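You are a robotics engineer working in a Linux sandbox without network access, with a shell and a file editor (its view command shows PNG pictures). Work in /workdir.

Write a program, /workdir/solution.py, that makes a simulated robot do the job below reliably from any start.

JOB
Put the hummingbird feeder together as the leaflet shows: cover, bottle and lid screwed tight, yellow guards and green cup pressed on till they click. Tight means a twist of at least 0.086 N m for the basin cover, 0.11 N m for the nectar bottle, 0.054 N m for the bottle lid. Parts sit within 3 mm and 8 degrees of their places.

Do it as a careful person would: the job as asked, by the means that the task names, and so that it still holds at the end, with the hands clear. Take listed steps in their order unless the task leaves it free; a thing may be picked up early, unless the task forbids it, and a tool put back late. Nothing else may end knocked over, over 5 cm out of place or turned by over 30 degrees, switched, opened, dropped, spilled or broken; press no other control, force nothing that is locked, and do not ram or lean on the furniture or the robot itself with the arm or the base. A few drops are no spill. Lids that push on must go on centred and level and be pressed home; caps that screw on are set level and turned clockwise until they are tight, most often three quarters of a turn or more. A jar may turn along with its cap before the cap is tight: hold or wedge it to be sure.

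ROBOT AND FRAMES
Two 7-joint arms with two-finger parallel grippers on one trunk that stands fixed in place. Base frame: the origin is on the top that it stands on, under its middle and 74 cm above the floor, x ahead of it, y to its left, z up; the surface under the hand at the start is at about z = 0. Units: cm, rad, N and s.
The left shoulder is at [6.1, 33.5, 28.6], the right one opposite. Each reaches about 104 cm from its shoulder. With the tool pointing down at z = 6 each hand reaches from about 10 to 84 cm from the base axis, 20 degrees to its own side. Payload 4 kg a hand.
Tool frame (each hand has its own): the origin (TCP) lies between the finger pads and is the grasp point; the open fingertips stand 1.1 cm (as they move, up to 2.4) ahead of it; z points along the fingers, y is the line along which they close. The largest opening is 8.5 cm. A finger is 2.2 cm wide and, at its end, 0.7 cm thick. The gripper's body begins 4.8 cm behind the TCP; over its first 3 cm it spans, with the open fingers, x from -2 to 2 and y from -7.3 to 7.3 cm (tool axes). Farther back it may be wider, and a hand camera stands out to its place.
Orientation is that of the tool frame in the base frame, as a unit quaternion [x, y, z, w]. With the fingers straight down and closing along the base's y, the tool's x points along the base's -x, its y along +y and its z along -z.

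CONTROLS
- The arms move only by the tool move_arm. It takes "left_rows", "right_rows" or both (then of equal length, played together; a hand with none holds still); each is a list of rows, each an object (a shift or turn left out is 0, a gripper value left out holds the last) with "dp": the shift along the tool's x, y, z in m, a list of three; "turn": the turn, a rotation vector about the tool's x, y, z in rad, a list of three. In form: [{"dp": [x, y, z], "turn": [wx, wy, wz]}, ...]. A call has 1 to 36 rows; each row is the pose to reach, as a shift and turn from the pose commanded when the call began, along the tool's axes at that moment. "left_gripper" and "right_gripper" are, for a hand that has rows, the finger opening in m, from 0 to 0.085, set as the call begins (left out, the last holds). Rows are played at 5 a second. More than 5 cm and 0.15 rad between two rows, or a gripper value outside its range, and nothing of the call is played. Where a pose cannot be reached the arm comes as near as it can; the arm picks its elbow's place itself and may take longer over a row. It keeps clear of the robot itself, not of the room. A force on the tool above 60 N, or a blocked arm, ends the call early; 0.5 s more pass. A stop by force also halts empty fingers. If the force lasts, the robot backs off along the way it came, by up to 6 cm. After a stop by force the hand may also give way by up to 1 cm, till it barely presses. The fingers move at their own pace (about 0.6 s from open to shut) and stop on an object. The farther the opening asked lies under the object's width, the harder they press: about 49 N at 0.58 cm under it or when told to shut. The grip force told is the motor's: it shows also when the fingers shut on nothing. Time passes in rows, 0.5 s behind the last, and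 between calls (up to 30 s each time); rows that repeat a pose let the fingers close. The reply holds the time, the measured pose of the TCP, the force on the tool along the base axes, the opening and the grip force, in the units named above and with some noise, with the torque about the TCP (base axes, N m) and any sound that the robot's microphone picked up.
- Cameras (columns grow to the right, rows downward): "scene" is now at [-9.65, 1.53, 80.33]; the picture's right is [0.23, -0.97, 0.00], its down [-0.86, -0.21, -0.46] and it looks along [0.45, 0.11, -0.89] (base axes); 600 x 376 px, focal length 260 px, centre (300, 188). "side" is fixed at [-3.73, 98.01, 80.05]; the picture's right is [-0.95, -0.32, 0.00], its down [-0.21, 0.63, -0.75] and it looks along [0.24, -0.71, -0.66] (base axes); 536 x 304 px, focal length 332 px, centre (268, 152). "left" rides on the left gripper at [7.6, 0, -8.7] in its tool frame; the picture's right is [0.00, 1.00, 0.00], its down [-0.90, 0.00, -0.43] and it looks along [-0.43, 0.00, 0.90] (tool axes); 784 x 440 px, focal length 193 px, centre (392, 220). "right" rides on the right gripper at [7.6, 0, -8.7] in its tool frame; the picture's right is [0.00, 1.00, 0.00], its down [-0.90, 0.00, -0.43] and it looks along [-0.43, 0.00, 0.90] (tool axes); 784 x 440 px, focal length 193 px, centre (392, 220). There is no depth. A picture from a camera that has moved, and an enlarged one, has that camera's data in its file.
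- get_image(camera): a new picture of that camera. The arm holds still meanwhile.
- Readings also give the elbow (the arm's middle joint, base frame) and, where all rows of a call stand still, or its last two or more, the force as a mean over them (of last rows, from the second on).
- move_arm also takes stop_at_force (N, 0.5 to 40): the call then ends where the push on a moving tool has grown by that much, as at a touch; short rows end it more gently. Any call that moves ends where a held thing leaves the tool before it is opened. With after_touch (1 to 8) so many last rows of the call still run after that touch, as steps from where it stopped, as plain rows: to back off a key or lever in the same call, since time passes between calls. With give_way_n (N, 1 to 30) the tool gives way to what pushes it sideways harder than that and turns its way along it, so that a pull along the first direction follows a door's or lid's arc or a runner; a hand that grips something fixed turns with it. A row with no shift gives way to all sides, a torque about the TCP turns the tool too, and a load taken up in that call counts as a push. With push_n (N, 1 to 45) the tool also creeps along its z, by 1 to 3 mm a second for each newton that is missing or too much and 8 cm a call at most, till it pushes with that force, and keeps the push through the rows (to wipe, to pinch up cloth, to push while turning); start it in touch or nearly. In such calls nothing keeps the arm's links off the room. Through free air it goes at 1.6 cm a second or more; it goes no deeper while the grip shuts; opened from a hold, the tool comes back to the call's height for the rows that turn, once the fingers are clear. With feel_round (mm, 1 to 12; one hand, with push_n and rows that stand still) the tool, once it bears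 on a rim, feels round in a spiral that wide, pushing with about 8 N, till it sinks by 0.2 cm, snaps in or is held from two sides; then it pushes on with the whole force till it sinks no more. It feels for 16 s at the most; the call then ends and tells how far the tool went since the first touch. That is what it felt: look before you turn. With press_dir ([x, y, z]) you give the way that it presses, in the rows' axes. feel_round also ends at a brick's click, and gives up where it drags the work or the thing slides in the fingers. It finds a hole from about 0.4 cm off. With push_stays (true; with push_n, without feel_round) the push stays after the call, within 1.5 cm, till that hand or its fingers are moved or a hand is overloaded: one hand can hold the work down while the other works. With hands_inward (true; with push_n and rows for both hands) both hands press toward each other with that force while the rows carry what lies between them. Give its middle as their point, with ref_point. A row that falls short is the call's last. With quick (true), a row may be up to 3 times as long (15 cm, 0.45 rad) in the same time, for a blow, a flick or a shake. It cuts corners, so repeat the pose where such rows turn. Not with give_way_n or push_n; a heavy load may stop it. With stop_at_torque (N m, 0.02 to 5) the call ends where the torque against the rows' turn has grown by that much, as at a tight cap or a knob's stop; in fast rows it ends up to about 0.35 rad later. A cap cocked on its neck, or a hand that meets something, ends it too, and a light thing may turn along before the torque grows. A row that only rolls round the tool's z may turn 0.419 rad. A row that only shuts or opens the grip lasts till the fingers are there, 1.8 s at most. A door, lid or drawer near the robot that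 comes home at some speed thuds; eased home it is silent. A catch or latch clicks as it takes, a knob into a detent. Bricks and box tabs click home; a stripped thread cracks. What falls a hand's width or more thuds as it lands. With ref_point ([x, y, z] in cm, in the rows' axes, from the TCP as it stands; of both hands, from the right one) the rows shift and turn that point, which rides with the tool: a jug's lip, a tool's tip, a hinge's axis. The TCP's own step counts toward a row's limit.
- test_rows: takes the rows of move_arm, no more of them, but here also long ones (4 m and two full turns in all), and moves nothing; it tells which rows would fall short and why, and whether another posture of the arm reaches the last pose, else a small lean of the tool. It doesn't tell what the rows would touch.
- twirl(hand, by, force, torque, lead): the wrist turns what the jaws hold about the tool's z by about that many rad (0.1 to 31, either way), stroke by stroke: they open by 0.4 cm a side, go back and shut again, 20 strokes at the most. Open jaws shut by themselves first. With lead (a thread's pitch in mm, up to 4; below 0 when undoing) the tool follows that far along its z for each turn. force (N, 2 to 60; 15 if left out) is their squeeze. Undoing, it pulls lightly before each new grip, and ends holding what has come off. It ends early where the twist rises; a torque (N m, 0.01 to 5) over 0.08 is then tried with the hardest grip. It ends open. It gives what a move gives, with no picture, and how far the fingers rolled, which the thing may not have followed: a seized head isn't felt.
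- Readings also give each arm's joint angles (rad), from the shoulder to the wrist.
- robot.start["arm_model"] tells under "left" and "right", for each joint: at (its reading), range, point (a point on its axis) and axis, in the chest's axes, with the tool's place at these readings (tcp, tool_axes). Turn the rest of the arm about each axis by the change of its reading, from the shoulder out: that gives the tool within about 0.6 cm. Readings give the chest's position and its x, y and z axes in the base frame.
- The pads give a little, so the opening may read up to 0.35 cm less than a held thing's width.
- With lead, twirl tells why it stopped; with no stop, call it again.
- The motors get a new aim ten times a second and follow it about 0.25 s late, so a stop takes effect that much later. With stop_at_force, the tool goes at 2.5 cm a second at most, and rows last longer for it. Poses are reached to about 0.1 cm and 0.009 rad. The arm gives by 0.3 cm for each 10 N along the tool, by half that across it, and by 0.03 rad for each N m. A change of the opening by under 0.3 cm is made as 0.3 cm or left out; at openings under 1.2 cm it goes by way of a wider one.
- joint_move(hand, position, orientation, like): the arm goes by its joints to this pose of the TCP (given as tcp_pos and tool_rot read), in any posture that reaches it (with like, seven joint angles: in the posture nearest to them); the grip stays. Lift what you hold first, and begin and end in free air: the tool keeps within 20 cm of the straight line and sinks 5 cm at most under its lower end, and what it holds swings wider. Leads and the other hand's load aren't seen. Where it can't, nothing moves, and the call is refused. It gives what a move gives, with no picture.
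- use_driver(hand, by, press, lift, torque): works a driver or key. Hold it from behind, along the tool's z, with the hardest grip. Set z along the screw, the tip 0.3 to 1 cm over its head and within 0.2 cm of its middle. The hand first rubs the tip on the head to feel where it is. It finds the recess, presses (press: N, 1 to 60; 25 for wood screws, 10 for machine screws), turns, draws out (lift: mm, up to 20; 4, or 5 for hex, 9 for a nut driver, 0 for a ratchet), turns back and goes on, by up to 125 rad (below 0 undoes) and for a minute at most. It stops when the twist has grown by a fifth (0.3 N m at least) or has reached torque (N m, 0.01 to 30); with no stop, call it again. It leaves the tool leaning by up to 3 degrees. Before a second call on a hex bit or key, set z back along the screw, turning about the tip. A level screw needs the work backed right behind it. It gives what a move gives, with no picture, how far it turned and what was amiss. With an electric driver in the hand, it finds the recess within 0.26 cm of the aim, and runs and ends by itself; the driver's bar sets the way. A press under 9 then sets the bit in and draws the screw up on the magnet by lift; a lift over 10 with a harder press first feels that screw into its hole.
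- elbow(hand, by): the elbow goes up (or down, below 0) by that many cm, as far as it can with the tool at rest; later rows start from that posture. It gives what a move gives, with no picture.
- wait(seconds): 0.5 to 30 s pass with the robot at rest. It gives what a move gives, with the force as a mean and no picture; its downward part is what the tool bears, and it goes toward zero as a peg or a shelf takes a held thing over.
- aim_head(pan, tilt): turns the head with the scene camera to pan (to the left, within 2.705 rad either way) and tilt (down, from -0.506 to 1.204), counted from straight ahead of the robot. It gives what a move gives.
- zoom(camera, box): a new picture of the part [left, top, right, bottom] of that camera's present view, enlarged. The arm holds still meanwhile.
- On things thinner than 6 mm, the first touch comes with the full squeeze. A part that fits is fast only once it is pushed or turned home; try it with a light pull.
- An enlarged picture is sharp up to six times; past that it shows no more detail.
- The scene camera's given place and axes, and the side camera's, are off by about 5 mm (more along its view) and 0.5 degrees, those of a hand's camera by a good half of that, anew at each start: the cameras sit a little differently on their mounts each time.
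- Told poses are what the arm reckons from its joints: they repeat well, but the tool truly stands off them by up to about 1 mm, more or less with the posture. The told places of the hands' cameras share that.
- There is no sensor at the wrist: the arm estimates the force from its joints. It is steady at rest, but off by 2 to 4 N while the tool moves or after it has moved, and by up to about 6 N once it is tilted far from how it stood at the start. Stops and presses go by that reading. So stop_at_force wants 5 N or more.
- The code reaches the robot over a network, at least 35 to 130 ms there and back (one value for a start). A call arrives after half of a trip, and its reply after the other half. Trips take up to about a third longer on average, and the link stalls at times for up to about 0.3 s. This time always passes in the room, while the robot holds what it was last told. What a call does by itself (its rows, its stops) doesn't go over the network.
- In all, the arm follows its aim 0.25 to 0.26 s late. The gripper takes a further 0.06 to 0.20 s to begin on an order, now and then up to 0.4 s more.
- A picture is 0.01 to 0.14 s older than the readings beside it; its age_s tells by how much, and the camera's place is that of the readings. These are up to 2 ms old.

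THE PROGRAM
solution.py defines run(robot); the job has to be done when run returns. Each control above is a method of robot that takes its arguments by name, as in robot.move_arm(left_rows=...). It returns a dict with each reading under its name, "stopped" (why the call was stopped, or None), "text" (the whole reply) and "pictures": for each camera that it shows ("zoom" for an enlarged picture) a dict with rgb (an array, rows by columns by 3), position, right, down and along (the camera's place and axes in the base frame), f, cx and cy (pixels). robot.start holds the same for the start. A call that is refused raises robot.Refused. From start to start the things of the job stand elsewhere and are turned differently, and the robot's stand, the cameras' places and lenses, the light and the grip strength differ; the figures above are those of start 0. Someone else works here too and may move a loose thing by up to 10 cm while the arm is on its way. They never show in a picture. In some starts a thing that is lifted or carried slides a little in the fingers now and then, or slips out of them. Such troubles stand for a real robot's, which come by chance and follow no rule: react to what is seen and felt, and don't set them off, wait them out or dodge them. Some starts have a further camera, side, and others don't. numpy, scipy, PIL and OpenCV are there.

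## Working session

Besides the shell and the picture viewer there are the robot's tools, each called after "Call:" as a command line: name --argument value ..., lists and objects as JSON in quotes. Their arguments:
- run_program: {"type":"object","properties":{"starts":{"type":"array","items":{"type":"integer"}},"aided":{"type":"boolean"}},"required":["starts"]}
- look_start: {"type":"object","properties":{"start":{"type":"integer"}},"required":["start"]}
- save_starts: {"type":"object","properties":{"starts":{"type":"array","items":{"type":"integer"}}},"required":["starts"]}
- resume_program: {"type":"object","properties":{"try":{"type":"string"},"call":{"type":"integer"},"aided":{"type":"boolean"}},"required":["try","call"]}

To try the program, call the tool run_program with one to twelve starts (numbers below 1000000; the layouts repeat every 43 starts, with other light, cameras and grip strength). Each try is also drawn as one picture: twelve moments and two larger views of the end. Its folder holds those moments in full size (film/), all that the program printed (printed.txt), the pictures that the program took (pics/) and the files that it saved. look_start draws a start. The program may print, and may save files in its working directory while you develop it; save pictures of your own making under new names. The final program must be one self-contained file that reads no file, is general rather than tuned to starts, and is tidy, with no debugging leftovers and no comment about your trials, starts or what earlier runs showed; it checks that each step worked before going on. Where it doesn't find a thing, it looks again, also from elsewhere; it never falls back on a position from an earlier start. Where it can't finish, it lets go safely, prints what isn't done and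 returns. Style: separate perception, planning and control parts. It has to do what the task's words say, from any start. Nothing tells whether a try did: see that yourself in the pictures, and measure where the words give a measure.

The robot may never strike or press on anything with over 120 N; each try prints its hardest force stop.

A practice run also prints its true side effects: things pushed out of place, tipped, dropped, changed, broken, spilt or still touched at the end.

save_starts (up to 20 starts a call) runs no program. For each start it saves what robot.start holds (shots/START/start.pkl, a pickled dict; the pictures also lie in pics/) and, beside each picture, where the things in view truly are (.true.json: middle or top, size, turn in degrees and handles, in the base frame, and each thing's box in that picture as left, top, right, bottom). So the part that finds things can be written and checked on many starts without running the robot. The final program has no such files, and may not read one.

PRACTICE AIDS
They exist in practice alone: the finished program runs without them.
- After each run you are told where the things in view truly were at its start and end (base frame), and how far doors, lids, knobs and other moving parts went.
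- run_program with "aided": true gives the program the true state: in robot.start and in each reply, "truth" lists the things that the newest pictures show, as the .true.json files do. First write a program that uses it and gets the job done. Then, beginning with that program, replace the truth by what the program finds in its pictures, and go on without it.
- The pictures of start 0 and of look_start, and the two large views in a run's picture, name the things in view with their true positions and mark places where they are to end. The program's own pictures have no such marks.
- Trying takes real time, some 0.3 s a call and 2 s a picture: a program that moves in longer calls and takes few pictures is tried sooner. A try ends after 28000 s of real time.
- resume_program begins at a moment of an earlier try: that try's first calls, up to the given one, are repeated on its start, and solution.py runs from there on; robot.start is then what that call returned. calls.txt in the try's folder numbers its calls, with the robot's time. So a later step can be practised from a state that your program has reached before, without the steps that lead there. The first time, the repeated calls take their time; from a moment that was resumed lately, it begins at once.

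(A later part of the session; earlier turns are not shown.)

```bash
cd /workdir && cat src/55*.py
```

```text
# ======================================================================================
# Control: finding, taking, carrying and setting down
# ======================================================================================

HEAD_AIMS = ((0.0, 1.1), (0.5, 1.0), (-0.5, 1.0))
STRAY_RANGE = 22.0


class Handler:
    """Moves things about, one hand at a time; the other arm stays parked."""

    def __init__(self, link):
        self.link = link
        self.arms = {hand: Arm(link, hand) for hand in HANDS}
        self.scene = Scene([arm.kinematics.shoulder for arm in self.arms.values()])
        self.eyes = Eyes(link, self.arms, self.scene)
        self.planner = Planner(self.scene, self.arms)
        self.arm = self.arms[HANDS[0]]
        self.grasp = None
        self.overviews = [self.eyes.view_of(camera, link.readings["pictures"][camera]) for camera in self.eyes.sizes]

    @property
    def load(self):
        return apply(inverse(self.grasp), self.scene.held.kind.surface) if self.scene.held else None

    def follow(self, arm, posture, pose=None):
        route = self.planner.route(arm.hand, posture, arm.opening, self.load)
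        try:
            if route is None:
                raise Refusal(f"the {arm.hand} arm has no clear way")
            for via in route[:-1]:
                arm.swing(via)
            arm.swing(posture, pose)
        except Refusal:
            arm.bumps.append(posture)
            raise

    def park(self, *hands):
        for hand in hands:
            posture = self.planner.park_posture(hand)
            if np.abs(self.arms[hand].joints - posture).max() > 0.3:
                self.follow(self.arms[hand], posture)

    def use(self, hand):
        self.park(*[other for other in HANDS if other != hand])
        self.arm = self.arms[hand]

    def adopt(self, plan):
        """Uses the hand that a plan begins with, and returns the rest of the plan."""
        if plan is None:
            raise Trouble("neither arm has room")
        self.use(plan[0])
        return plan[1:]

    def travel(self, pose):
        arm = self.arm
        step = arm.step_to(pose)
        if norm(step[:3]) < 2.5 and norm(step[3:]) < 0.3:
            arm.glide(pose)
        else:
            posture = self.planner.posture_for(arm.hand, pose, arm.opening, self.load)
            if posture is None:
                raise Trouble(f"the {arm.hand} arm has no room at its goal")
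            self.follow(arm, posture, pose)
        self.check_hold()
        if norm(arm.step_to(pose)[:3]) > 1:
            raise Trouble(f"the {arm.hand} arm was held up")

    def outlooks(self):
        """Moves the cameras to one place after another, and names those that then see the table anew."""
        self.park(*HANDS)
        middle = 0.0 if self.scene.table is None else azimuth(self.scene.table[:3, 3] + (10, 0, 0))
        for number, (pan, tilt) in enumerate(HEAD_AIMS):
            self.link.call("aim_head", pan=float(middle + pan), tilt=tilt)
            yield ["scene"] if number else list(self.eyes.sizes)
        for hand in HANDS:
            for bearing in np.radians([-70, -35, 0, 35, 70]):
                place = self.arms[hand].kinematics.shoulder * (1, 1, 0) + 36 * heading(bearing) + 32 * UP
                pose = pointing_down(place, bearing)
                if self.scene.table is not None and self.planner.posture_for(hand, pose, FULL_OPENING) is not None:
                    self.use(hand)
                    self.travel(pose)
                    yield [hand, "scene"]

    def search(self, kind=None):
        """Takes stock of the table, from more and more places until a part of the kind shows or nothing is missing."""
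        scene, views = self.scene, []
        for cameras in self.outlooks():
            wholes = [self.eyes.glance(camera) for camera in cameras]
            if self.overviews is not None:
                self.overviews += wholes
                if not scene.find_furniture(self.overviews):
                    continue
                self.overviews = None
            fresh = [self.eyes.panorama(*pair) for pair in zip(cameras, wholes)]
            scene.survey(fresh, views)
            views = (views + fresh)[-6:]
            if scene.loose(kind) or not scene.missing():
                break
        if scene.table is None:
            raise Trouble("the table and the leaflet don't show")

    def sight(self, thing):
        """Looks at a thing from where the hand is, and around it if it has gone. Tells whether its pose is known."""
        kind, before = thing.kind, thing.middle
        size = kind.radius + kind.height / 2
        if thing.astray:
            return thing.examined and lies_as_thought(self.eyes.look(self.arm.hand, before - UP, size + 2), thing)
        for radius in (size + 6, 25):
            view = self.eyes.look(self.arm.hand, before * (1, 1, 0), radius)
            if thing in self.scene.update(view, before, radius, thing):
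                return kind is not GUARD or norm(thing.middle - before) > 2.5 or lies_as_thought(view, thing)
        return False

    def look_at_feeder(self, radius=7.5, things=()):
        """A close view of the feeder's foot and of some things on or beside it."""
        foot = lathe((radius, 1.5), (radius, 2.6), (6, 6.5), at=self.scene.site)
        return self.eyes.frame(self.arm.hand, np.vstack([foot] + [apply(t.pose, t.kind.surface) for t in things]))

    def find_feeder(self):
        """Looks down on the feeder, and from higher up round its last place if it has gone."""
        scene = self.scene
        top = max(thing.place[2] + thing.kind.height for thing in scene.mounted)
        for rise, radius in ((top, 10), (top + 15, 35)):
            self.travel(*self.adopt(self.planner.viewpoint(scene.site + rise * UP)))
            if scene.track_feeder(self.look_at_feeder(radius).without(scene.tower), radius):
                return

    def view_pair(self, place, rise, radius):
        """Views of a place from two sides."""
        views = []
        for pose in self.adopt(self.planner.viewpoint_pair(place, rise))[0]:
            self.travel(pose)
            self.eyes.calibrate(self.arm.hand)
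            views.append(self.eyes.look(self.arm.hand, place - 1.5 * UP, radius))
        return views

    def track_down(self, thing):
        """Seeks a thing round its last place, from above and then from close by, however it may lie."""
        scene, kind, middle = self.scene, thing.kind, thing.middle * (1, 1, 0)
        scene.refute(thing)
        if scene.mounted and norm(middle - scene.site) < STRAY_RANGE:
            self.find_feeder()
        size = max(kind.radius, kind.height - kind.blob[0])
        views = self.view_pair(middle, 22, STRAY_RANGE + size)
        for spot in scene.likely_spots(views, kind, middle, STRAY_RANGE)[:4]:
            found = scene.examine(self.view_pair(spot, 8 + size, size + 2.5), kind, spot)
            if found.score > (WEAK_SCORE if kind is BOTTLE else FAIR_SCORE):
                thing.pose, thing.examined = found.pose, True
                scene.things.append(scene.refuted.pop())
                return
        raise Trouble(f"the {kind.name} is not where it was")

    def confirm(self, thing):
        if not self.sight(thing):
            self.track_down(thing)

    def visit(self, thing):
        """Takes a close look at a thing."""
        self.travel(*self.adopt(self.planner.viewpoint(thing.middle)))
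        self.eyes.calibrate(self.arm.hand)
        self.confirm(thing)

    def take(self, thing, choose):
        """Takes a thing by the move that choose plans, and returns that move."""
        seen = False
        for _ in range(7):
            move = choose()
            if move is None:
                return None
            self.use(move.hand)
            hover = backed_off(thing.pose @ move.grasp, hover_height(thing))
            step = self.arm.step_to(hover)
            if seen and norm(step[:3]) < 2.2 and norm(step[3:]) < 0.3:
                self.close_on(thing, move.grasp)
                return move
            self.arm.grip(opening_for(thing.kind))
            self.travel(hover)
            self.eyes.calibrate(move.hand)
            self.confirm(thing)
            seen = True
        raise Trouble(f"the {thing.kind.name} doesn't stay in place")

    def close_on(self, thing, grasp):
        """Shuts the fingers on a thing and lifts it. If that fails, it takes a new look at how it lies."""
        arm, kind, tool = self.arm, thing.kind, thing.pose @ grasp
        hover = backed_off(tool, hover_height(thing))
        thing.examined, self.grasp = False, grasp
        self.planner.misses.append(tool)
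        arm.glide(hover)
        arm.feel_to(backed_off(tool, 1.6), 0.5, 12)
        if arm.feel_to(tool, 0.4, 10) < 0.35:
            self.squeeze(kind)
        if not self.holds(kind):
            arm.grip(opening_for(kind))
            arm.glide(hover)
            self.track_down(thing)
            raise Trouble(f"the fingers missed the {kind.name}")
        across = 0.0 if kind.grip[0] else (inverse(arm.pose) @ thing.pose @ shift(z=kind.grip[1]))[1, 3]
        self.grasp = inverse(thing.pose) @ arm.pose @ shift(y=across)
        self.scene.held, arm.carrying = thing, True
        arm.glide(hover, 1.2)
        self.check_hold()
        self.planner.misses.pop()

    def squeeze(self, kind):
        width = width_of(kind, self.grasp)
        self.arm.stay(6, opening=width - (kind.squeeze if width > 1 else 0.9))

    def holds(self, kind):
        """Whether the fingers bear on something as wide as a part of the kind. The seal stays round on a peg."""
        width = width_of(kind, self.grasp)
        widest = 2 * kind.radius if kind is SEAL and width > 1 else width
        return max(width - 0.3, 0.1) < self.arm.opening < widest + 0.35 and self.arm.reading("grasp_force") > 0.35

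    def check_hold(self):
        """Makes sure that the fingers still have their load. The soft seal may be seen there though it isn't felt."""
        arm, thing = self.arm, self.scene.held
        if not thing:
            return
        thing.pose = arm.pose @ inverse(self.grasp)
        if not (self.holds(thing.kind) or thing.kind is SEAL and self.check_grasp(self.eyes.look(arm.hand, thing.place, 4))):
            arm.carrying = False
            raise Slip(f"the {thing.kind.name} slipped out of the fingers")

    def check_grasp(self, view):
        """Refits the held thing between the fingers; tells whether it shows there and hasn't slid outward.
        A white flower may barely show against the table, and is too thin to slide far."""
        thing, tool = self.scene.held, self.arm.pose
        firm, loose = (fit_held(view, thing.kind, tool, self.grasp, self.arm.opening, slide) for slide in (0.06, 1.0))
        slid = (loose.middle - firm.middle) @ tool[:3, 2] * (loose.score > firm.score - 0.03)
        found = loose if abs(slid) > 0.33 and thing.kind is not FLOWER else firm
        if found.score > FAIR_SCORE:
            thing.pose, self.grasp = found.pose, inverse(found.pose) @ tool
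        return thing.kind is FLOWER or found.score > FAIR_SCORE and slid < 0.33

    def let_go(self, rise):
        """Opens the fingers and draws them off the held thing."""
        thing, self.scene.held, self.arm.carrying = self.scene.held, None, False
        thing.pose = self.arm.pose @ inverse(self.grasp)
        self.arm.grip(SEAL_RELEASE if thing.kind is SEAL else opening_for(thing.kind))
        self.arm.glide(backed_off(self.arm.pose, rise), 1.2)

    def set_down(self, goal):
        """Sets the held thing down on the table in the goal pose."""
        arm, thing = self.arm, self.scene.held
        self.travel(backed_off(goal @ self.grasp, 5))
        view = self.eyes.look(arm.hand, goal[:3, 3], thing.kind.radius + 9, thing.kind.height + 5)
        self.check_grasp(view)
        self.scene.update(view, goal[:3, 3], 14)
        tool = shift(z=-0.2) @ goal @ self.grasp
        arm.glide(shift(z=4) @ tool)
        if arm.feel_to(shift(z=finger_lift(tool, thing.kind)) @ tool) > 1.2:
            arm.glide(shift(z=5) @ tool)
            raise Trouble(f"something is in the way of the {thing.kind.name}")
        self.let_go(hover_height(thing) + 1)
        thing.pose = end_pose(thing.kind, goal)
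        self.confirm(thing)

    def empty_hand(self):
        """Sets down what the hand still carries at a free spot, or tracks down what it has lost."""
        thing, move = self.scene.held, Move(self.arm.hand, self.grasp, 0.0)
        if thing and self.arm.carrying:
            moves = (self.planner.set_downs(thing, move, np.eye(4))
                     or self.planner.set_downs(thing, move, laid_down(thing.kind, self.grasp)))
            if not moves:
                raise Trouble(f"there is no room to put the {thing.kind.name} down")
            self.set_down(moves[0].goal)
        elif thing:
            self.let_go(3)
            self.track_down(thing)

    def lower_load(self):
        """Lowers what the hand holds, right where it is, until it bears on something, and lets go."""
        self.arm.feel_to(shift(z=-self.arm.pose[2, 3]) @ self.arm.pose, 0.5)
        self.let_go(8)

    def shove(self, plan, opening):
        """Pushes with the fingertips as planned, and returns the push as far as it was made."""
        start, push = self.adopt(plan)
        arm = self.arm
        arm.grip(opening)
        self.travel(backed_off(start, 5))
        made = 0.0
        if arm.feel_to(start) < 0.4:
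            made = norm(push) - arm.feel_to(shift(*push) @ start)
            arm.glide(shift(*-unit(push)) @ arm.pose)
        arm.glide(backed_off(arm.pose, 8))
        return made * unit(push)

    def make_room(self, thing):
        """For a thing that the fingers can't get round: pushes the feeder away from it, or it into the open."""
        scene, plan = self.scene, self.planner.feeder_push(thing)
        if plan:
            pushed = self.shove(plan, PUSH_OPENING)
            scene.carry_feeder(shift(*pushed - PUSH_GAP * unit(pushed)))
        else:
            plan = self.planner.nudge(thing)
            if plan is None:
                raise Trouble(f"the {thing.kind.name} is out of reach")
            self.planner.nudges.append(unit(plan[2]))
            self.shove(plan, 0.0)
        self.track_down(thing)

    def fetch(self, thing):
        """Gets a thing upright into a hand that works on the feeder."""
        for _ in range(8):
            move = self.take(thing, lambda: self.planner.next_move(thing))
            if move is None and thing.examined:
                self.make_room(thing)
            elif move is None:
                self.track_down(thing)
            elif move.goal is None:
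                return
            else:
                self.set_down(move.goal)
        raise Trouble(f"the {thing.kind.name} can't be brought to the feeder")
```

```bash
cd /workdir && cat src/60*.py
```

```text
# ======================================================================================
# Control: putting the feeder together
# ======================================================================================

ATTEMPTS = 10
# With this push the basin holds on the table against well over the twist asked for.
SCREW_PUSH = {COVER: 15, BOTTLE: 15, LID: 12}
# The elbow swings out as the tool rolls, so a stroke goes only this far forward and back.
ROLL_SPAN = {1: 3.6, -1: 1.3}
TEST_STROKE = 0.65
PRESS_FORCES = (12, 18, 24, 30, 37, 45)


class Assembler(Handler):
    """Puts the parts onto the feeder and checks each."""

    def __init__(self, link):
        super().__init__(link)
        self.rolled, self.clicks = 0.0, 0

    @property
    def underside(self):
        return (self.arm.pose @ inverse(self.grasp))[2, 3]

    def at_height(self, tool, height):
        return shift(z=height - (tool @ inverse(self.grasp))[2, 3]) @ tool

    def begin(self):
        for hand in HANDS:
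            self.eyes.calibrate(hand)
        if self.overviews:
            self.scene.find_furniture(self.overviews)
        self.search()

    def choose_loose(self, kind):
        """The part of a kind to take next: one that has gone astray, else the nearest."""
        scene = self.scene
        if not scene.loose(kind):
            self.search(kind)
        if not scene.loose(kind) and scene.mounted:
            self.track_down(Thing(kind, standing(scene.site)))
        if not scene.loose(kind):
            raise Trouble(f"the {kind.name} is nowhere to be seen")
        return min(scene.loose(kind), key=lambda thing: (not thing.astray, norm(thing.place - self.arm.pose[:3, 3])))

    def place_basin(self):
        basin = self.choose_loose(BASIN)
        move = self.take(basin, lambda: self.planner.clear_basin(basin))
        if move:
            self.set_down(move.goal)
        else:
            self.visit(basin)
        self.scene.mounted.append(basin)

    def line_up(self):
        """Brings the held part beside its seat, measures both in one picture, and returns the
        tool's pose with the part over the seat, at the table's level."""
        arm, scene = self.arm, self.scene
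        thing = scene.held
        fitting = FITTINGS[thing.kind]
        for _ in range(4):
            tool = self.planner.delivery(arm.hand, thing, self.grasp, scene.seats(thing.kind), fitting, arm.opening)
            if tool is None:
                raise Trouble(f"the {thing.kind.name} can't be held over the feeder")
            seat = (tool @ inverse(self.grasp))[:3, 3]
            self.travel(fitting.lookout(tool))
            self.sight_feeder()
            now = min(scene.seats(thing.kind), key=lambda place: norm(place - seat))
            if norm(now - seat) < 2:
                return over_seat(now, self.grasp, yaw_of(tool))
        raise Trouble("the feeder doesn't stay in place")

    def sight_feeder(self):
        """Measures the feeder and the held part beside it."""
        scene, thing, tower = self.scene, self.scene.held, self.scene.tower
        view = self.look_at_feeder(9 if tower else 7, tower + [thing])
        if not scene.track_feeder(view.without(tower + [thing], 0.01)):
            view = self.look_at_feeder(22, tower + [thing])
            if not scene.track_feeder(view.without([thing], 0.01)):
                self.empty_hand()
                self.find_feeder()
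                raise Trouble("the feeder is not where it was")
        if tower and not scene.track_top(view.without([thing], 0.01)):
            raise Trouble(f"the top of the {tower[-1].kind.name} doesn't show")
        red = [t for t in scene.mounted if t.kind.colour == thing.kind.colour == "red"]
        if not self.check_grasp(view.without(red, 0.004)):
            raise Trouble(f"the {thing.kind.name} isn't where it was between the fingers")
        if tilt_of(self.grasp @ turn(x=np.pi)) > 0.06:
            raise Trouble(f"the {thing.kind.name} has tipped in the fingers")

    def insert(self, tool):
        """Lowers the held part until it has found its way onto the feeder, and tells whether it has."""
        arm, kind = self.arm, self.scene.held.kind
        fitting = FITTINGS[kind]
        arm.glide(self.at_height(tool, fitting.rim + LOOK_GAP))
        arm.settle(self.at_height(tool, fitting.rim + 0.35), inverse(self.grasp)[2, 3])
        if kind is SEAL:
            self.slip_seal_on()
            return True
        arm.feel_to(self.at_height(arm.pose, fitting.landing), 0.2, 6)
        if self.underside > fitting.landing + 0.25:
            arm.stay(4, push_n=9, **({"feel_round": fitting.feel} if fitting.feel else {}))
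            arm.ease_off()
        high = self.underside - fitting.landing
        if fitting.thread and 0.25 < high < 1.2:
            # A cap that feels no way down has found it already, and has slid in the fingers.
            self.grasp = shift(z=high) @ self.grasp
        elif high > 0.25 and self.underside > fitting.rim - 0.7 and self.link.clicks == self.clicks:
            arm.glide(self.at_height(tool, fitting.rim + LOOK_GAP), 0.6)
            return False
        return True

    def slip_seal_on(self):
        """Rests the squeezed seal on the neck and lets it spring round."""
        arm = self.arm
        arm.glide(self.at_height(arm.pose, FITTINGS[SEAL].rim - 0.15), 0.25)
        arm.carrying = False
        arm.play(np.outer(0.07 * np.arange(1, 5), np.eye(6)[2]), opening=3.45)
        self.slide_seal_down()

    def slide_seal_down(self):
        """Wiggles the seal down the neck, but only if that is inside it and keeps it round."""
        if self.arm.opening > 3.7:
            self.arm.play([np.array([0.15 * np.sin(i * np.pi / 2), 0, 0.04 * i, 0, 0, 0]) for i in range(1, 9)])
            self.arm.feel_to(shift(z=-0.45) @ self.arm.pose, 0.2, 5)

    def level_seal(self, seal):
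        """Takes a seal that hangs aslant on the neck by its sides, lays it level and slides it down."""
        tool, level = self.adopt(self.planner.levelling(seal))
        arm = self.arm
        arm.grip(SEAL_RELEASE)
        self.travel(shift(z=4) @ tool)
        self.confirm(seal)
        arm.glide(shift(z=1.5) @ tool)
        arm.feel_to(tool)
        arm.stay(5, opening=3.4)
        self.scene.held, self.grasp = seal, inverse(seal.pose) @ tool
        arm.glide(level, 0.2)
        self.slide_seal_down()

    def press_home(self):
        """Presses the part that was last put on with the fingertips, ever harder until it clicks."""
        arm, thing = self.arm, self.scene.mounted[-1]
        opening, height = FITTINGS[thing.kind].press
        if self.link.clicks > self.clicks:
            return
        touch = pointing_down(thing.place + (height + tip_reach(opening)) * UP, yaw_of(arm.pose))
        self.travel(shift(z=3.5) @ touch)
        arm.grip(opening)
        arm.glide(shift(z=0.8) @ touch)
        if arm.feel_to(touch, 0.2, 6) < 0.5:
            for force in PRESS_FORCES:
                if self.link.clicks == self.clicks:
                    arm.stay(5, push_n=force)
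            arm.ease_off()
        arm.feel_to(shift(z=3.5) @ touch, 0.5, 15)
        arm.grip(opening_for(thing.kind))
        self.scene.track_feeder(self.look_at_feeder().without(self.scene.tower))
        if self.link.clicks == self.clicks:
            raise Trouble(f"the {thing.kind.name} doesn't click")

    def roll_room(self, way):
        return min(self.arm.kinematics.roll_room(self.arm.joints, way), ROLL_SPAN[way] - way * self.rolled)

    def stroke(self, angle):
        """Screws the held part on by an angle, with a push that keeps the feeder on the table.
        Tells whether the twist stopped it."""
        arm, thing = self.arm, self.scene.held
        stopped = arm.roll(angle, 0.2, pause=2, push_n=SCREW_PUSH[thing.kind], stop_at_torque=0.8)
        arm.ease_off()
        self.rolled += angle
        thing.pose = arm.pose @ inverse(self.grasp)
        return stopped

    def reach_back(self, angle):
        """Takes the part anew, turned back far enough for a stroke of up to that angle."""
        arm, thing = self.arm, self.scene.held
        arm.grip(opening_for(thing.kind))
        arm.glide(over_seat(thing.place, self.grasp @ shift(*inverse(self.grasp)[:2, 3]), yaw_of(arm.pose)))
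        back = min(self.roll_room(-1), angle + 0.3 - self.roll_room(1))
        arm.roll(-back, 0.35)
        self.rolled -= back
        self.squeeze(thing.kind)
        self.grasp = inverse(thing.pose) @ arm.pose

    def ring_turn(self):
        return self.scene.track_ring(self.look_at_feeder(9.5).without([self.scene.held], 0.004))

    def screw_home(self):
        """Turns the held part until the whole feeder turns along against the table's friction."""
        kind = self.scene.held.kind
        left, self.rolled, self.arm.carrying = FITTINGS[kind].thread, 0.0, False
        home = self.underside - FITTINGS[kind].landing + kind.seat
        for _ in range(20):
            if self.roll_room(1) < np.clip(left, TEST_STROKE, 2):
                self.reach_back(max(left, 0) + 3 * TEST_STROKE)
            if left > 0.1:
                angle = min(left, self.roll_room(1))
                left = 0.0 if self.stroke(angle) else left - angle
                continue
            before, stopped, after = self.ring_turn(), self.stroke(TEST_STROKE), self.ring_turn()
            if stopped or None not in (before, after) and after < -TEST_STROKE / 2:
                if self.underside > max(home, kind.seat) + 0.25:
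                    raise Trouble(f"the {kind.name} has jammed in its thread")
                return
        raise Trouble(f"the {kind.name} doesn't get tight")

    def mount(self, kind):
        scene, fitting = self.scene, FITTINGS[kind]
        thing = self.choose_loose(kind)
        if kind is SEAL and norm((thing.middle - scene.site)[:2]) < 1.3:
            self.level_seal(thing)
        else:
            self.fetch(thing)
            self.clicks = self.link.clicks
            if not (self.insert(self.line_up()) or self.insert(self.line_up())):
                raise Trouble(f"the {kind.name} doesn't find its way onto the feeder")
        if fitting.thread:
            try:
                self.screw_home()
            except Trouble as trouble:
                raise Impasse(trouble) from trouble
        self.let_go(4.5)
        thing.pose = standing(thing.place, yaw_of(thing.pose), kind.seat)
        self.inspect(thing)

    def inspect(self, thing):
        """Checks that a part sits in its place on the feeder, and takes it in."""
        scene, kind = self.scene, thing.kind
        view = self.look_at_feeder(9.5 if kind is RING else 7.5, [thing] * (kind is MOAT))
        if kind in (COVER, BOTTLE, LID):
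            scene.add_to_feeder(thing)
            scene.track_feeder(view.without(scene.tower, 0.01))
            return
        scene.track_feeder(view.without([thing] * (kind is not RING) + scene.tower))
        found = scene.fit_seated(view, thing)
        thing.pose = found.pose
        if found.score < GOOD_SCORE or not scene.seated(thing):
            self.track_down(thing)
        if not scene.seated(thing):
            raise Trouble(f"the {kind.name} doesn't sit in its place")
        scene.add_to_feeder(thing)

    def persist(self, step, *arguments):
        """Tries a step again, with the hand emptied first, until it works."""
        for _ in range(ATTEMPTS):
            try:
                self.empty_hand()
                return step(*arguments)
            except Impasse:
                raise
            except Trouble as trouble:
                last = trouble
        raise last

    def withdraw(self):
        """Parks both arms with empty hands."""
        try:
            self.persist(self.park, *HANDS)
        except Trouble:
            if self.scene.held:
                self.lower_load()
            self.park(*HANDS)


def run(robot):
    assembler = Assembler(Link(robot))
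    try:
        assembler.persist(assembler.begin)
        assembler.persist(assembler.place_basin)
        for kind in FITTINGS:
            while len(assembler.scene.fitted(kind)) < kind.count:
                assembler.persist(assembler.mount, kind)
                if FITTINGS[kind].press:
                    assembler.persist(assembler.press_home)
    except Trouble as trouble:
        undone = [kind.name for kind in FITTINGS if len(assembler.scene.fitted(kind)) < kind.count]
        print(f"Not done: {', '.join(undone)}; {trouble}.")
    try:
        assembler.withdraw()
    except Trouble as trouble:
        print(f"The hands are not clear: {trouble}.")
```

```bash
cd /workdir && cat dev/log.py dev/e_drop.py dev/replay.py dev/v.py dev/show.sh dev/res.sh dev/ed.py
```

```text
# ---- dev logging (not part of the final program) ----
import time as _time, functools as _ft, traceback as _tb
np.set_printoptions(precision=2, suppress=True, linewidth=200)
_L = {'link': None, 'n': 0, 'depth': 0, 'inupd': 0}
def _say(*a):
    l = _L['link']
    print('%4d %6.1f' % (_L['n'], l.readings['t'] if l else 0), ' ' * _L['depth'], *a, flush=True)
def _truth(name, near):
    c = [t for t in _L['link'].readings.get('truth', []) if t['name'] == name]
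    if not c: return ''
    t = min(c, key=lambda t: norm(np.array(t['centre'][:2]) - near[:2]))
    return 'TRUE %s y%s t%s z%s' % (t['centre'][:2], t['yaw'], t['tilt'], t['foot_top_z'])
def _th(t): return '%s %s z%.2f y%.0f t%.1f s%.2f %s' % (t.kind.name.split()[-1], t.middle[:2], t.place[2], np.degrees(yaw_of(t.pose)), np.degrees(tilt_of(t.pose)), t.score, _truth(t.kind.name, t.middle))
def _fmt(v):
    if isinstance(v, Thing): return _th(v)
    if isinstance(v, Kind): return v.name
    if isinstance(v, Move): return 'Move(%s c%.1f lean%.0f goal %s)' % (v.hand, v.cost, np.degrees(lean_of(v.grasp)), None if v.goal is None else v.goal[:3, 3])
    if isinstance(v, np.ndarray) and v.shape == (4, 4): return 'P(%s y%.0f)' % (v[:3, 3], np.degrees(yaw_of(v)))
    if isinstance(v, (list, tuple)) and v and isinstance(v[0], Thing): return '\n        '.join([''] + [_th(t) for t in v])
    if isinstance(v, (View, Arm)) or callable(v): return ''
    if isinstance(v, np.ndarray) and v.ndim == 2: return str(v[:4].round(1).tolist())
    if isinstance(v, float): return '%.2f' % v
    return str(v)
def _wrap(owner, name, pre=True, post=True, extra=None):
    f = getattr(owner, name) if owner else globals()[name]
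    @_ft.wraps(f)
    def g(*a, **k):
        args = a[1:] if owner else a
        if pre: _say('>', name, *[_fmt(v) for v in args]); _L['depth'] += 1
        t0 = _time.process_time()
        if name == 'update': _L['inupd'] = 1
        if name.startswith('track'): _L['best'] = 0
        try: r = f(*a, **k)
        except Trouble as e:
            if not getattr(e, 'said', 0): _say('!! TROUBLE', name, e); e.said = 1; _L.setdefault('troubles', []).append('%d %s' % (_L['n'], e))
            raise
        finally:
            if pre: _L['depth'] -= 1
            if name == 'update': _L['inupd'] = 0
        if name == 'fit_resting': _L['best'] = max(_L.get('best', 0), r.score)
        if post and not (name == 'seek' and (not r or _L['inupd'])): _say('<', name, _fmt(r), extra(a, r) if extra else '', '(%.1fs cpu)' % (_time.process_time() - t0) if _time.process_time() - t0 > 1 else '')
        return r
    setattr(owner, name, g) if owner else globals().__setitem__(name, g)
_call = Link.call
def _lcall(self, control, **k):
    _L['link'] = self; _L['n'] += 1
    try: r = _call(self, control, **k)
    except Trouble as e: _say('REFUSED', e); raise
    for h in HANDS:
        if h + '_rows' in k or (control == 'joint_move' and k['hand'] == h):
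            o = {a.replace(h + '_', ''): round(b, 4) for a, b in k.items() if a not in (h + '_rows', 'position', 'orientation', 'like', 'hand')}
            skip = ('t:', 'left_', 'right_', 'chest', 'head', 'left joints allow', 'right joints allow')
            s = ' | '.join(l for l in r['text'].split('\n') if l and not l.startswith(skip))
            _say('  .', h[0], 'J' if control == 'joint_move' else '%dr' % len(k[h + '_rows']), o or '', r[h + '_tcp_pos'], 'F', r[h + '_ft_force'], 'Tz', r[h + '_torque'][2], 'w', r[h + '_grip_width'], 'g', r[h + '_grasp_force'], 'q3,7', r[h + '_joint angles'][2], r[h + '_joint angles'][6], s[:170])
    return r
Link.call = _lcall
for _n in ('mount', 'fetch', 'set_down', 'empty_hand', 'search', 'visit', 'close_on', 'insert', 'press_home', 'screw_home', 'sight_feeder', 'confirm', 'make_room', 'find_feeder', 'shove', 'level_seal'): _wrap(Assembler, _n, post=False)
_wrap(Assembler, 'track_down', extra=lambda a, r: _th(a[1])); _wrap(Scene, 'likely_spots', pre=False, extra=lambda a, r: ''); _wrap(Scene, 'examine', pre=False); _wrap(Scene, 'fit_seated', pre=False); _wrap(None, 'lies_as_thought', pre=False)
_wrap(Assembler, 'inspect', extra=lambda a, r: _th(a[1]))
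_wrap(Assembler, 'line_up')
_wrap(Scene, 'seek', pre=False)
_wrap(Scene, 'update', pre=False, extra=lambda a, r: 'missing %s' % [k.name for k in a[0].missing()])
_wrap(Scene, 'track_feeder', pre=False, extra=lambda a, r: _th((a[0].fitted(COVER) or a[0].mounted)[0]) + ' best %.2f' % _L['best'])
_wrap(Scene, 'track_top', pre=False, extra=lambda a, r: _th(a[0].mounted[-1]) + ' best %.2f' % _L['best'])
_wrap(None, 'fit_resting', pre=False, post=False)
_wrap(Scene, 'track_ring', pre=False, extra=lambda a, r: _th(a[0].fitted(RING)[0]) + ' best %.2f' % _L['best'])
_wrap(Planner, 'next_move', pre=False); _wrap(Planner, 'clear_basin', pre=False)
_wrap(None, 'fit_held', pre=False, extra=lambda a, r: 'in tool %s was %s rot %s' % ((inverse(a[2]) @ r.pose)[:3, 3], inverse(a[3])[:3, 3], np.degrees(rotation_vector(inverse(a[2]) @ r.pose @ a[3]))))
_wrap(None, 'fit_pads', pre=False); _wrap(None, 'find_leaflet', pre=False); _wrap(None, 'find_table', pre=False); _wrap(Scene, 'survey', pre=False, extra=lambda a, r: ' '.join('%s%s%.1f' % (t.kind.name.split()[-1][:4], t.middle[:2].round(), t.score) for t in a[0].things if t not in a[0].mounted) + ' missing %s' % [k.name for k in a[0].missing()])
import pickle as _pk
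_L['zooms'] = 0; _L['views'] = 0
_zoom = Eyes.zoom
def _lzoom(self, *a): _L['zooms'] += 1; return _zoom(self, *a)
Eyes.zoom = _lzoom
_view_of = Eyes.view_of
def _lview(self, camera, picture):
    v = _view_of(self, camera, picture); sc = self.scene; A = _L['asm']
    if not _L['link']: return v
    d = dict(n=_L['n'], camera=camera, last_zoom=_L['zooms'], shape=v.clear.shape, place=v.place, axes=v.axes, focal=v.focal, centre=v.centre,
             clear=cv2.imencode('.png', v.clear)[1], rgb=cv2.imencode('.png', np.uint8(np.clip(picture['rgb'], 0, 255)))[1], things=[(t.kind.name, t.pose.copy(), t.score) for t in sc.things], mounted=[sc.things.index(t) for t in sc.mounted if t in sc.things],
             held=sc.things.index(sc.held) if sc.held else None, leaflet=sc.leaflet, table=sc.table, shoulders=sc.shoulders, grasp=A.grasp, mounts=self.mounts, hand=A.arm.hand,
             arms={h: (a.pose, a.joints, a.opening) for h, a in self.arms.items()}, truth=_L['link'].readings.get('truth'))
    with open('views.pkl', 'ab') as f: _pk.dump(d, f)
    return v
Eyes.view_of = _lview
_init = Assembler.__init__
def _linit(self, link):
    _L['asm'] = self; _init(self, link)
    s = dict(link.readings); s['pictures'] = {c: {**p, 'rgb': p['rgb'].shape} for c, p in s['pictures'].items()}
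    _pk.dump(s, open('start_small.pkl', 'wb'))
Assembler.__init__ = _linit
_run = run
def run(robot):
    try: _run(robot)
    except Exception: print(_tb.format_exc()[-1500:])
    print(' ' * 2200); print('END calls', _L['n'], 't', _L['link'].readings['t'], 'mounted', len(_L['asm'].scene.mounted))

_D = {'count': {}, 'events': [], 'rng': None}
_follow = Handler.follow
def _dfollow(self, arm, posture, pose=None):
    t, rng = self.scene.held, _D['rng']
    if t and arm.carrying and pose is not None and _D['count'].get(t, 0) < 1 and rng.random() < (0.3 if t.kind in (BASIN, RING, COVER) else 0.55):
        route = self.planner.route(arm.hand, posture, arm.opening, self.load)
        if route:
            _D['count'][t] = _D['count'].get(t, 0) + 1
            for via in route[:-1]: arm.swing(via)
            a = arm.joints; L = max(norm(pose[:3, 3] - arm.pose[:3, 3]), 1)
            left = rng.uniform(0, L) if rng.random() < 0.6 else rng.uniform(0, min(L, 9))
            f1, f0 = 1 - left / L, max(1 - (left + 3) / L, 0)
            if f0 > 0.02: arm.swing(a + f0 * (posture - a))
            end = arm.kinematics.forward(a + f1 * (posture - a))[0][0]; end[:3, :3] = arm.pose[:3, :3]
            arm.carrying = False
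            arm.play(np.outer([0.5, 1], arm.step_to(end)), opening=arm.opening + 0.8)
            _D['events'].append([_L['n'], t.kind.name.split()[-1]]); _say('DROP', t.kind.name)
            raise Slip('forced')
    return _follow(self, arm, posture, pose)
Handler.follow = _dfollow
_td = Assembler.track_down
def _dtd(self, thing):
    e = _D['events'][-1] if _D['events'] else []
    try: _td(self, thing); ok = True
    except Trouble: ok = False; raise
    finally:
        if len(e) == 2:
            r = norm((thing.middle - self.scene.site)[:2]) if self.scene.mounted else 99
            e.append('r%.0fz%.1ft%.0f' % (r, thing.middle[2], np.degrees(tilt_of(thing.pose))) if ok else 'LOST')
Assembler.track_down = _dtd
def _run(robot):
    A = Assembler(Link(robot)); _D['rng'] = np.random.default_rng(int(1e3 * robot.start['left_tcp_pos'][0] + 1e5 * robot.start['right_tcp_pos'][1]) % 99991 + _SEED)
    out = []
    def note(fail=''):
        if _D['events']: e = _D['events'][0]; out.append('%d %s %s +%d %s' % (e[0], e[1], ','.join(x[2] for x in _D['events'] if len(x) > 2), _L['n'] - e[0], fail))
        elif fail: out.append('%d %s' % (_L['n'], fail))
        _D['events'] = []
    try:
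        A.persist(A.begin); A.persist(A.place_basin); note()
        for kind in FITTINGS:
            try:
                while len(A.scene.fitted(kind)) < kind.count:
                    A.persist(A.mount, kind)
                    if FITTINGS[kind].press: A.persist(A.press_home)
                    note()
            except Trouble as e:
                note('FAIL %s' % e)
                if kind not in (FLOWER, GUARD, SEAL): break
        A.withdraw()
    finally:
        _L['troubles'] = [t for t in _L.get('troubles', []) if 'forced' not in t]
        print('RESULTS', '; '.join(out))
_SEED = 1
import sys; sys.path.insert(0,'dev')
from off import *
NAMES={k.name:k for k in KINDS}
def rundir(r):
    r,_,s=str(r).partition("_"); return glob.glob("runs/%03d_start%s"%(int(r),s or "*"))[0]
@__import__('functools').lru_cache(None)
def records(r):
    out=[]
    with open(glob.glob(rundir(r)+'/**/views.pkl',recursive=True)[0],'rb') as f:
        while True:
            try: out.append(pickle.load(f))
            except EOFError: return out
def restore(r,d):
    """view, scene of a record"""
    if 'rgb' in d: return restore2(d)
    Z=sorted(glob.glob(rundir(r)+'/pics/*_zoom.png'),key=lambda f:int(f.split('/')[-1].split('_')[0])); k=d['last_zoom']+len(Z)-records(r)[-1]['last_zoom']
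    p=load(Z[k-1])
    if p['rgb'].shape[:2]!=d['shape']:
        t=[load(f)['rgb'] for f in Z[k-4:k]]; p['rgb']=np.vstack([np.hstack(t[:2]),np.hstack(t[2:])])
    v=View(p); v.place,v.axes,v.focal,v.centre=d['place'],d['axes'],d['focal'],d['centre']; v.clear=cv2.imdecode(d['clear'],0)
    sc=Scene(d['shoulders']); sc.things=[Thing(NAMES[n],P,s) for n,P,s in d['things']]; sc.mounted=[sc.things[i] for i in d['mounted']]
    sc.held=None if d['held'] is None else sc.things[d['held']]; sc.leaflet,sc.table=d['leaflet'],np.load('shots/%d/table.npy'%(int(rundir(r).split('start')[1])%43))
    return v,sc
def restore2(d):
    v=View(dict(rgb=cv2.imdecode(d['rgb'],1),position=d['place'],right=d['axes'][:,0],down=d['axes'][:,1],along=d['axes'][:,2],f=d['focal'],cx=d['centre'][0]+.5,cy=d['centre'][1]+.5)); v.clear=cv2.imdecode(d['clear'],0)
    sc=Scene(d['shoulders']); sc.things=[Thing(NAMES[n],P,s) for n,P,s in d['things']]; sc.mounted=[sc.things[i] for i in d['mounted']]
    sc.held=None if d['held'] is None else sc.things[d['held']]; sc.leaflet,sc.table=d['leaflet'],d['table']
    return v,sc
def at(r,n):
    d=[d for d in records(r) if d['n']<=n][-1]; return (*restore(r,d),d)
def draw(v,things,scale=1):
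    im=overlay(v,[(t.kind.layers,t.pose) for t in things],scale)
    m=cv2.resize(v.clear,None,fx=scale,fy=scale,interpolation=cv2.INTER_NEAREST)==0
    im[m]=(im[m]*0.75+np.array([0,50,0])*0.8).astype(np.uint8); return im
if __name__=='__main__':
    r=sys.argv[1]; ims=[]; ns=[int(a) for a in sys.argv[4:]]
    for n in ns:
        v,sc,d=at(r,n); im=draw(v,sc.things); ims.append(cv2.resize(im,(784,int(784*im.shape[0]/im.shape[1])),interpolation=cv2.INTER_AREA))
    montage(ims,int(sys.argv[2]),'view/m.png',float(sys.argv[3]),labels=ns)
def planner_at(r,n):
    from types import SimpleNamespace as NS
    v,sc,d=at(r,n); st=pickle.load(open(glob.glob(rundir(r)+'/**/start_small.pkl',recursive=True)[0],'rb'))
    arms={h:NS(kinematics=Kinematics(st['arm_model'][h],shift(*st['chest position'])),joints=d['arms'][h][1],bumps=[]) for h in HANDS}
    return Planner(sc,arms),sc,d
"""v.py RUN cols scale n[:x,y,z,r] ... : raw views, optionally cropped round a point"""
from replay import *
r=sys.argv[1]; ims=[]; labs=[]; crop=None
for a in sys.argv[4:]:
    n,_,c=a.partition(':'); crop=[float(x) for x in c.split(',')] if c else crop
    v,sc,d=at(r,int(n)); im=np.uint8(255*(v.rgb[:,:,::-1]/255)**0.8)
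    if crop:
        p=v.project(np.array([crop[:3]]))[0]; h=int(crop[3]/v.pixel_size(np.array(crop[:3])))
        im=cv2.resize(cv2.getRectSubPix(im,(2*h,2*h),tuple(p)),(400,400),interpolation=cv2.INTER_CUBIC)
    else: im=cv2.resize(im,(784,440))
    ims.append(im); labs.append(d['n'])
montage(ims,int(sys.argv[2]),'view/m.png',float(sys.argv[3]),labels=labs)
#!/bin/bash
# show.sh run[_start] from to [width] : log lines of calls from..to
r=${1%_*}; s='*'; [[ $1 == *_* ]] && s=${1#*_}
f=$(ls -d /workdir/runs/$(printf %03d $r)_start$s | head -1)/printed.txt
awk -v a=$2 -v b=$3 '{ if ($1 ~ /^[0-9]+$/) n=$1; if (n>=a && n<=b && NF) print }' $f | sed -E 's/  +/ /g; s/stopped in row/stop r/; s/the commanded pose is now the measured one//; s/\(left hand\)|\(right hand\)//; s/^ ?([0-9]+) [0-9.]+ /\1 /; s/'"'"'//g; s/stop_at_force/saf/; s/stop_at_torque/sat/; s/, /,/g; s/ q3,7 [-0-9.]+ [-0-9.]+//' | cut -c1-${4:-200}
#!/bin/bash
for d in /workdir/runs/$(printf %03d $1)_start*; do echo "$(basename $d): $(grep -h '^RESULTS' $d/printed.txt | cut -c9-)"; grep -h -A12 "^Traceback" $d/printed.txt | tail -6; grep -h "!! TROUBLE" $d/printed.txt | grep -v forced | awk '{n=$1; $1=$2=$3=$4=$5=""; s=substr($0,6,44); if (s!=l) printf "%s %s|", n, s; l=s} END{print ""}' | cut -c1-${2:-600}; done
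def sub(f,a,b,n=1):
    f=f if '/' in f else [g for g in __import__('glob').glob('/workdir/src/%s*.py'%f)][0]
    s=open(f).read(); assert s.count(a)>=1,(f,a); assert n==0 or s.count(a)==1,('many',f,a); open(f,'w').write(s.replace(a,b))
```

```bash
cd /workdir && dev/show.sh 66_31 525 610 220; python3 dev/v.py 66_31 3 0.7 538 540 543 545 582 584
```

```text
525 . l J [24.15,-12.36,8.12] F [0.4,-1.4,-1.1] Tz 0.0 w 7.36 g 0.2 
525 > confirm lid [ 24.18 -12.37] z0.00 y0 t0.0 s1.30 TRUE [24.4,-12.3] y18.0 t0 z[0.0,2.4]
526 < update 
 lid [ 24.46 -12.22] z0.00 y0 t0.0 s1.30 TRUE [24.4,-12.3] y18.0 t0 z[0.0,2.4] missing [] 
526 < next_move Move(left c0.0 lean0 goal None) 
526 > close_on lid [ 24.46 -12.22] z0.00 y0 t0.0 s1.30 TRUE [24.4,-12.3] y18.0 t0 z[0.0,2.4] P([0. 0. 2.1] y165)
527 . l 1r [24.47,-12.21,8.09] F [-0.2,-1.1,-0.3] Tz 0.11 w 7.36 g 0.0 
528 . l 9r {saf: 12} [24.48,-12.23,3.66] F [2.7,-1.1,-0.4] Tz 0.11 w 7.36 g 0.0 
529 . l 4r {saf: 10} [24.48,-12.2,2.12] F [0.1,-1.5,0.3] Tz 0.33 w 7.36 g 0.1 
530 . l 6r {gripper: 0.0503} [24.48,-12.22,2.12] F [0.4,-1.5,0.5] Tz 0.3 w 5.93 g 42.2 
531 . l 5r [24.47,-12.25,8.13] F [0.0,0.1,-2.4] Tz 0.14 w 5.93 g 42.1 
531 > line_up
532 . l J [44.87,3.14,23.3] F [1.1,-0.5,-1.6] Tz 0.07 w 5.93 g 42.2 
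533 . l 2r {gripper: 0.0673} [44.96,3.17,22.28] F [-0.3,-1.8,-0.3] Tz 0.1 w 6.81 g 0.0 heard: thud
533 DROP bottle lid
533 !! TROUBLE line_up forced
533 > empty_hand
534 . l 2r {gripper: 0.0733} [44.96,3.17,22.26] F [-0.1,-1.7,-0.2] Tz 0.11 w 7.33 g 0.1 
535 . l 3r [44.93,3.19,25.29] F [0.6,-0.4,-1.9] Tz 0.11 w 7.33 g 0.1 
535 > track_down lid [44.98 3.18] z20.16 y-135 t0.3 s1.30 TRUE [44.6,2.8] y-130.0 t49 z[1.8,8.3]
535 > find_feeder
536 . l 1r [44.92,3.05,26.69] F [0.5,-2.0,-0.1] Tz 0.07 w 7.33 g 0.1 
537 < track_feeder True cover [49.98 6.24] z2.58 y-51 t0.0 s1.80 TRUE [50.2,6.1] y99.0 t0 z[2.6,5.5] best 0.81 
538 . l J [34.45,11.41,22.0] F [1.3,-1.4,-0.8] Tz 0.12 w 7.33 g 0.1 
540 . l J [46.88,-10.11,21.93] F [-0.6,-1.5,-0.2] Tz -0.04 w 7.33 g 0.1 
541 < likely_spots [[45.1,3.3,5.1],[38.1,-8.9,0.3],[49.9,-1.1,2.3]] 
542 . l J [35.68,3.02,16.12] F [1.8,-1.2,-0.7] Tz 0.16 w 7.33 g 0.0 
544 . l J [49.58,-4.96,16.07] F [-0.1,-0.1,-1.5] Tz 0.01 w 7.33 g 0.0 
545 < examine lid [44.92 2.92] z5.03 y-135 t123.8 s0.45 TRUE [44.6,2.8] y-130.0 t49 z[1.8,8.3] 
546 . l J [28.67,-9.23,11.32] F [0.7,-0.2,-1.5] Tz 0.09 w 7.33 g 0.1 
548 . l J [42.52,-17.21,11.25] F [0.2,-1.1,-0.9] Tz -0.12 w 7.33 g 0.1 
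549 < examine lid [38.22 -8.6 ] z-0.54 y60 t16.3 s0.01 TRUE [44.6,2.8] y-130.0 t49 z[1.8,8.3] 
550 . l J [42.01,-6.11,13.31] F [0.6,-2.0,-1.1] Tz 0.15 w 7.33 g 0.0 
552 . l J [57.88,-6.11,13.28] F [-0.4,-1.1,-0.3] Tz 0.2 w 7.33 g 0.0 
553 < examine lid [49.73 -0.22] z4.50 y-90 t121.4 s0.47 TRUE [44.6,2.8] y-130.0 t49 z[1.8,8.3] 
553 < track_down None lid [49.73 -0.22] z4.50 y-90 t121.4 s1.30 TRUE [44.6,2.8] y-130.0 t49 z[1.8,8.3] (2.4s cpu)
553 > mount bottle lid
553 > fetch lid [49.73 -0.22] z4.50 y-90 t121.4 s1.30 TRUE [44.6,2.8] y-130.0 t49 z[1.8,8.3]
553 < next_move Move(right c3.8 lean135 goal [32.8 14. 3. ]) (8.0s cpu)
554 . l J [42.62,32.88,76.09] F [-0.4,0.4,-0.9] Tz 0.03 w 7.33 g 0.1 
555 . r 5r {gripper: 0.0733} [32.77,-7.86,76.05] F [0.7,-0.2,-0.7] Tz -0.25 w 7.36 g 0.1 
556 . r J [49.63,-2.64,12.63] F [1.5,2.2,-1.3] Tz -0.11 w 7.36 g 0.0 
556 > confirm lid [49.73 -0.22] z4.50 y-90 t121.4 s1.30 TRUE [44.6,2.8] y-130.0 t49 z[1.8,8.3]
557 < lies_as_thought False 
557 > track_down lid [49.73 -0.22] z4.50 y-90 t121.4 s1.30 TRUE [44.6,2.8] y-130.0 t49 z[1.8,8.3]
557 > find_feeder
558 . r J [49.68,-2.59,19.65] F [0.7,0.8,-1.4] Tz -0.21 w 7.36 g 0.0 
559 . r J [44.79,9.23,26.69] F [0.4,1.0,-1.4] Tz -0.01 w 7.36 g 0.1 
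560 < track_feeder True cover [50.17 6.1 ] z2.58 y-51 t0.0 s1.80 TRUE [50.2,6.1] y99.0 t0 z[2.6,5.5] best 0.82 
561 . r J [51.65,13.0,22.01] F [1.4,0.8,-0.5] Tz -0.14 w 7.36 g 0.0 
563 . r J [39.23,-8.44,21.98] F [0.8,2.0,0.0] Tz -0.24 w 7.36 g 0.0 
564 < likely_spots [[56.5,8.1,3.1],[38.0,-8.6,0.3],[46.9,-0.4,2.7],[44.7,3.3,5.9]] 
565 . r J [32.72,-7.84,76.07] F [0.3,1.4,-0.8] Tz -0.25 w 7.36 g 0.0 
566 . l J [64.54,13.0,14.05] F [1.9,-0.7,-1.0] Tz 0.11 w 7.33 g 0.1 
568 . l J [48.52,13.07,14.11] F [1.9,0.1,-0.4] Tz 0.28 w 7.33 g 0.1 
569 < examine lid [56.38 8.62] z2.96 y96 t77.1 s0.07 TRUE [44.6,2.8] y-130.0 t49 z[1.8,8.3] 
570 . l J [48.52,13.08,27.22] F [0.2,-0.3,-2.6] Tz 0.2 w 7.33 g 0.0 
571 . l J [46.0,-3.57,24.28] F [-0.2,0.0,-1.0] Tz 0.14 w 7.33 g 0.0 
572 . l J [46.05,-3.56,11.28] F [1.3,-1.0,-0.3] Tz 0.14 w 7.33 g 0.2 
574 . l J [30.02,-3.6,11.35] F [1.1,-2.1,-0.4] Tz 0.24 w 7.33 g 0.1 
575 < examine lid [38.35 -8.43] z0.69 y-89 t132.0 s0.00 TRUE [44.6,2.8] y-130.0 t49 z[1.8,8.3] 
576 . l J [42.6,32.86,76.15] F [0.9,0.2,-1.0] Tz 0.21 w 7.33 g 0.1 
577 . r J [41.96,7.55,13.67] F [1.2,1.4,-0.5] Tz -0.2 w 7.36 g 0.0 
579 . r J [41.91,-8.43,13.67] F [0.8,2.8,-1.9] Tz -0.07 w 7.36 g 0.1 
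580 < examine lid [47.69 -0.39] z2.63 y162 t90.0 s0.42 TRUE [44.6,2.8] y-130.0 t49 z[1.8,8.3] 
581 . r J [36.34,7.66,16.87] F [1.6,1.2,-1.5] Tz -0.15 w 7.36 g 0.0 
583 . r J [44.39,-6.25,16.86] F [0.0,1.1,-0.7] Tz -0.14 w 7.36 g 0.1 
584 < examine lid [44.83 3.01] z4.92 y-135 t122.2 s0.67 TRUE [44.6,2.8] y-130.0 t49 z[1.8,8.3] 
584 < track_down None lid [44.83 3.01] z4.92 y-135 t122.2 s1.30 TRUE [44.6,2.8] y-130.0 t49 z[1.8,8.3] (2.6s cpu)
584 < next_move Move(left c4.4 lean135 goal [31.4 2.96 3. ]) (5.0s cpu)
585 . r J [32.75,-7.91,76.03] F [0.1,0.2,-0.1] Tz -0.14 w 7.36 g 0.1 
586 . l J [42.98,1.5,16.06] F [0.7,-0.6,-0.5] Tz -0.03 w 7.33 g 0.0 
587 . l J [42.94,1.51,13.11] F [0.4,-1.9,0.5] Tz 0.11 w 7.33 g 0.0 
587 > confirm lid [44.83 3.01] z4.92 y-135 t122.2 s1.30 TRUE [44.6,2.8] y-130.0 t49 z[1.8,8.3]
588 < lies_as_thought False 
588 > track_down lid [44.83 3.01] z4.92 y-135 t122.2 s1.30 TRUE [44.6,2.8] y-130.0 t49 z[1.8,8.3]
588 > find_feeder
589 . l J [42.93,1.42,16.16] F [-0.3,-1.0,-1.4] Tz 0.19 w 7.33 g 0.0 
590 . l J [53.19,11.33,29.69] F [0.9,-1.1,-0.8] Tz 0.22 w 7.33 g 0.0 
591 . l J [53.2,11.3,26.64] F [1.0,-1.6,0.2] Tz 0.08 w 7.33 g 0.1 
592 < track_feeder True cover [50.24 6.19] z2.58 y-51 t0.0 s1.80 TRUE [50.2,6.1] y99.0 t0 z[2.6,5.5] best 0.71 
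593 . l J [58.07,1.11,21.93] F [0.1,0.3,-0.4] Tz 0.17 w 7.33 g 0.1 
595 . l J [36.58,13.57,22.04] F [0.5,0.0,-0.7] Tz 0.1 w 7.33 g 0.0 
596 < likely_spots [[45.7,2.0,3.1],[38.3,-8.7,0.3]] 
597 . l J [42.65,32.81,76.07] F [0.7,-1.6,0.1] Tz 0.39 w 7.33 g 0.0 
598 . r J [40.74,10.04,14.04] F [0.3,2.4,-1.1] Tz -0.14 w 7.36 g 0.0 
600 . r J [40.75,-6.0,14.1] F [0.5,1.1,-0.9] Tz -0.11 w 7.36 g 0.1 
601 < examine lid [45.37 2.59] z4.97 y-152 t129.0 s0.39 TRUE [44.6,2.8] y-130.0 t49 z[1.8,8.3] 
602 . r J [33.33,-0.69,11.26] F [1.3,1.6,-1.6] Tz -0.11 w 7.36 g 0.1 
604 . r J [33.33,-16.68,11.29] F [-0.4,1.2,-1.2] Tz -0.09 w 7.36 g 0.0 
605 < examine lid [38.14 -8.2 ] z-0.31 y60 t21.4 s0.01 TRUE [44.6,2.8] y-130.0 t49 z[1.8,8.3] 
605 !! TROUBLE track_down the bottle lid is not where it was
605 > empty_hand
605 > mount bottle lid
605 > search bottle lid
606 . r J [32.74,-7.9,75.98] F [1.3,0.9,0.2] Tz -0.2 w 7.36 g 0.1 
```

```bash
cd /workdir && python3 dev/v.py 66_31 3 1.0 543:44.8,3,5,6 545 582 584 588 599
```

```text
(no output)
```

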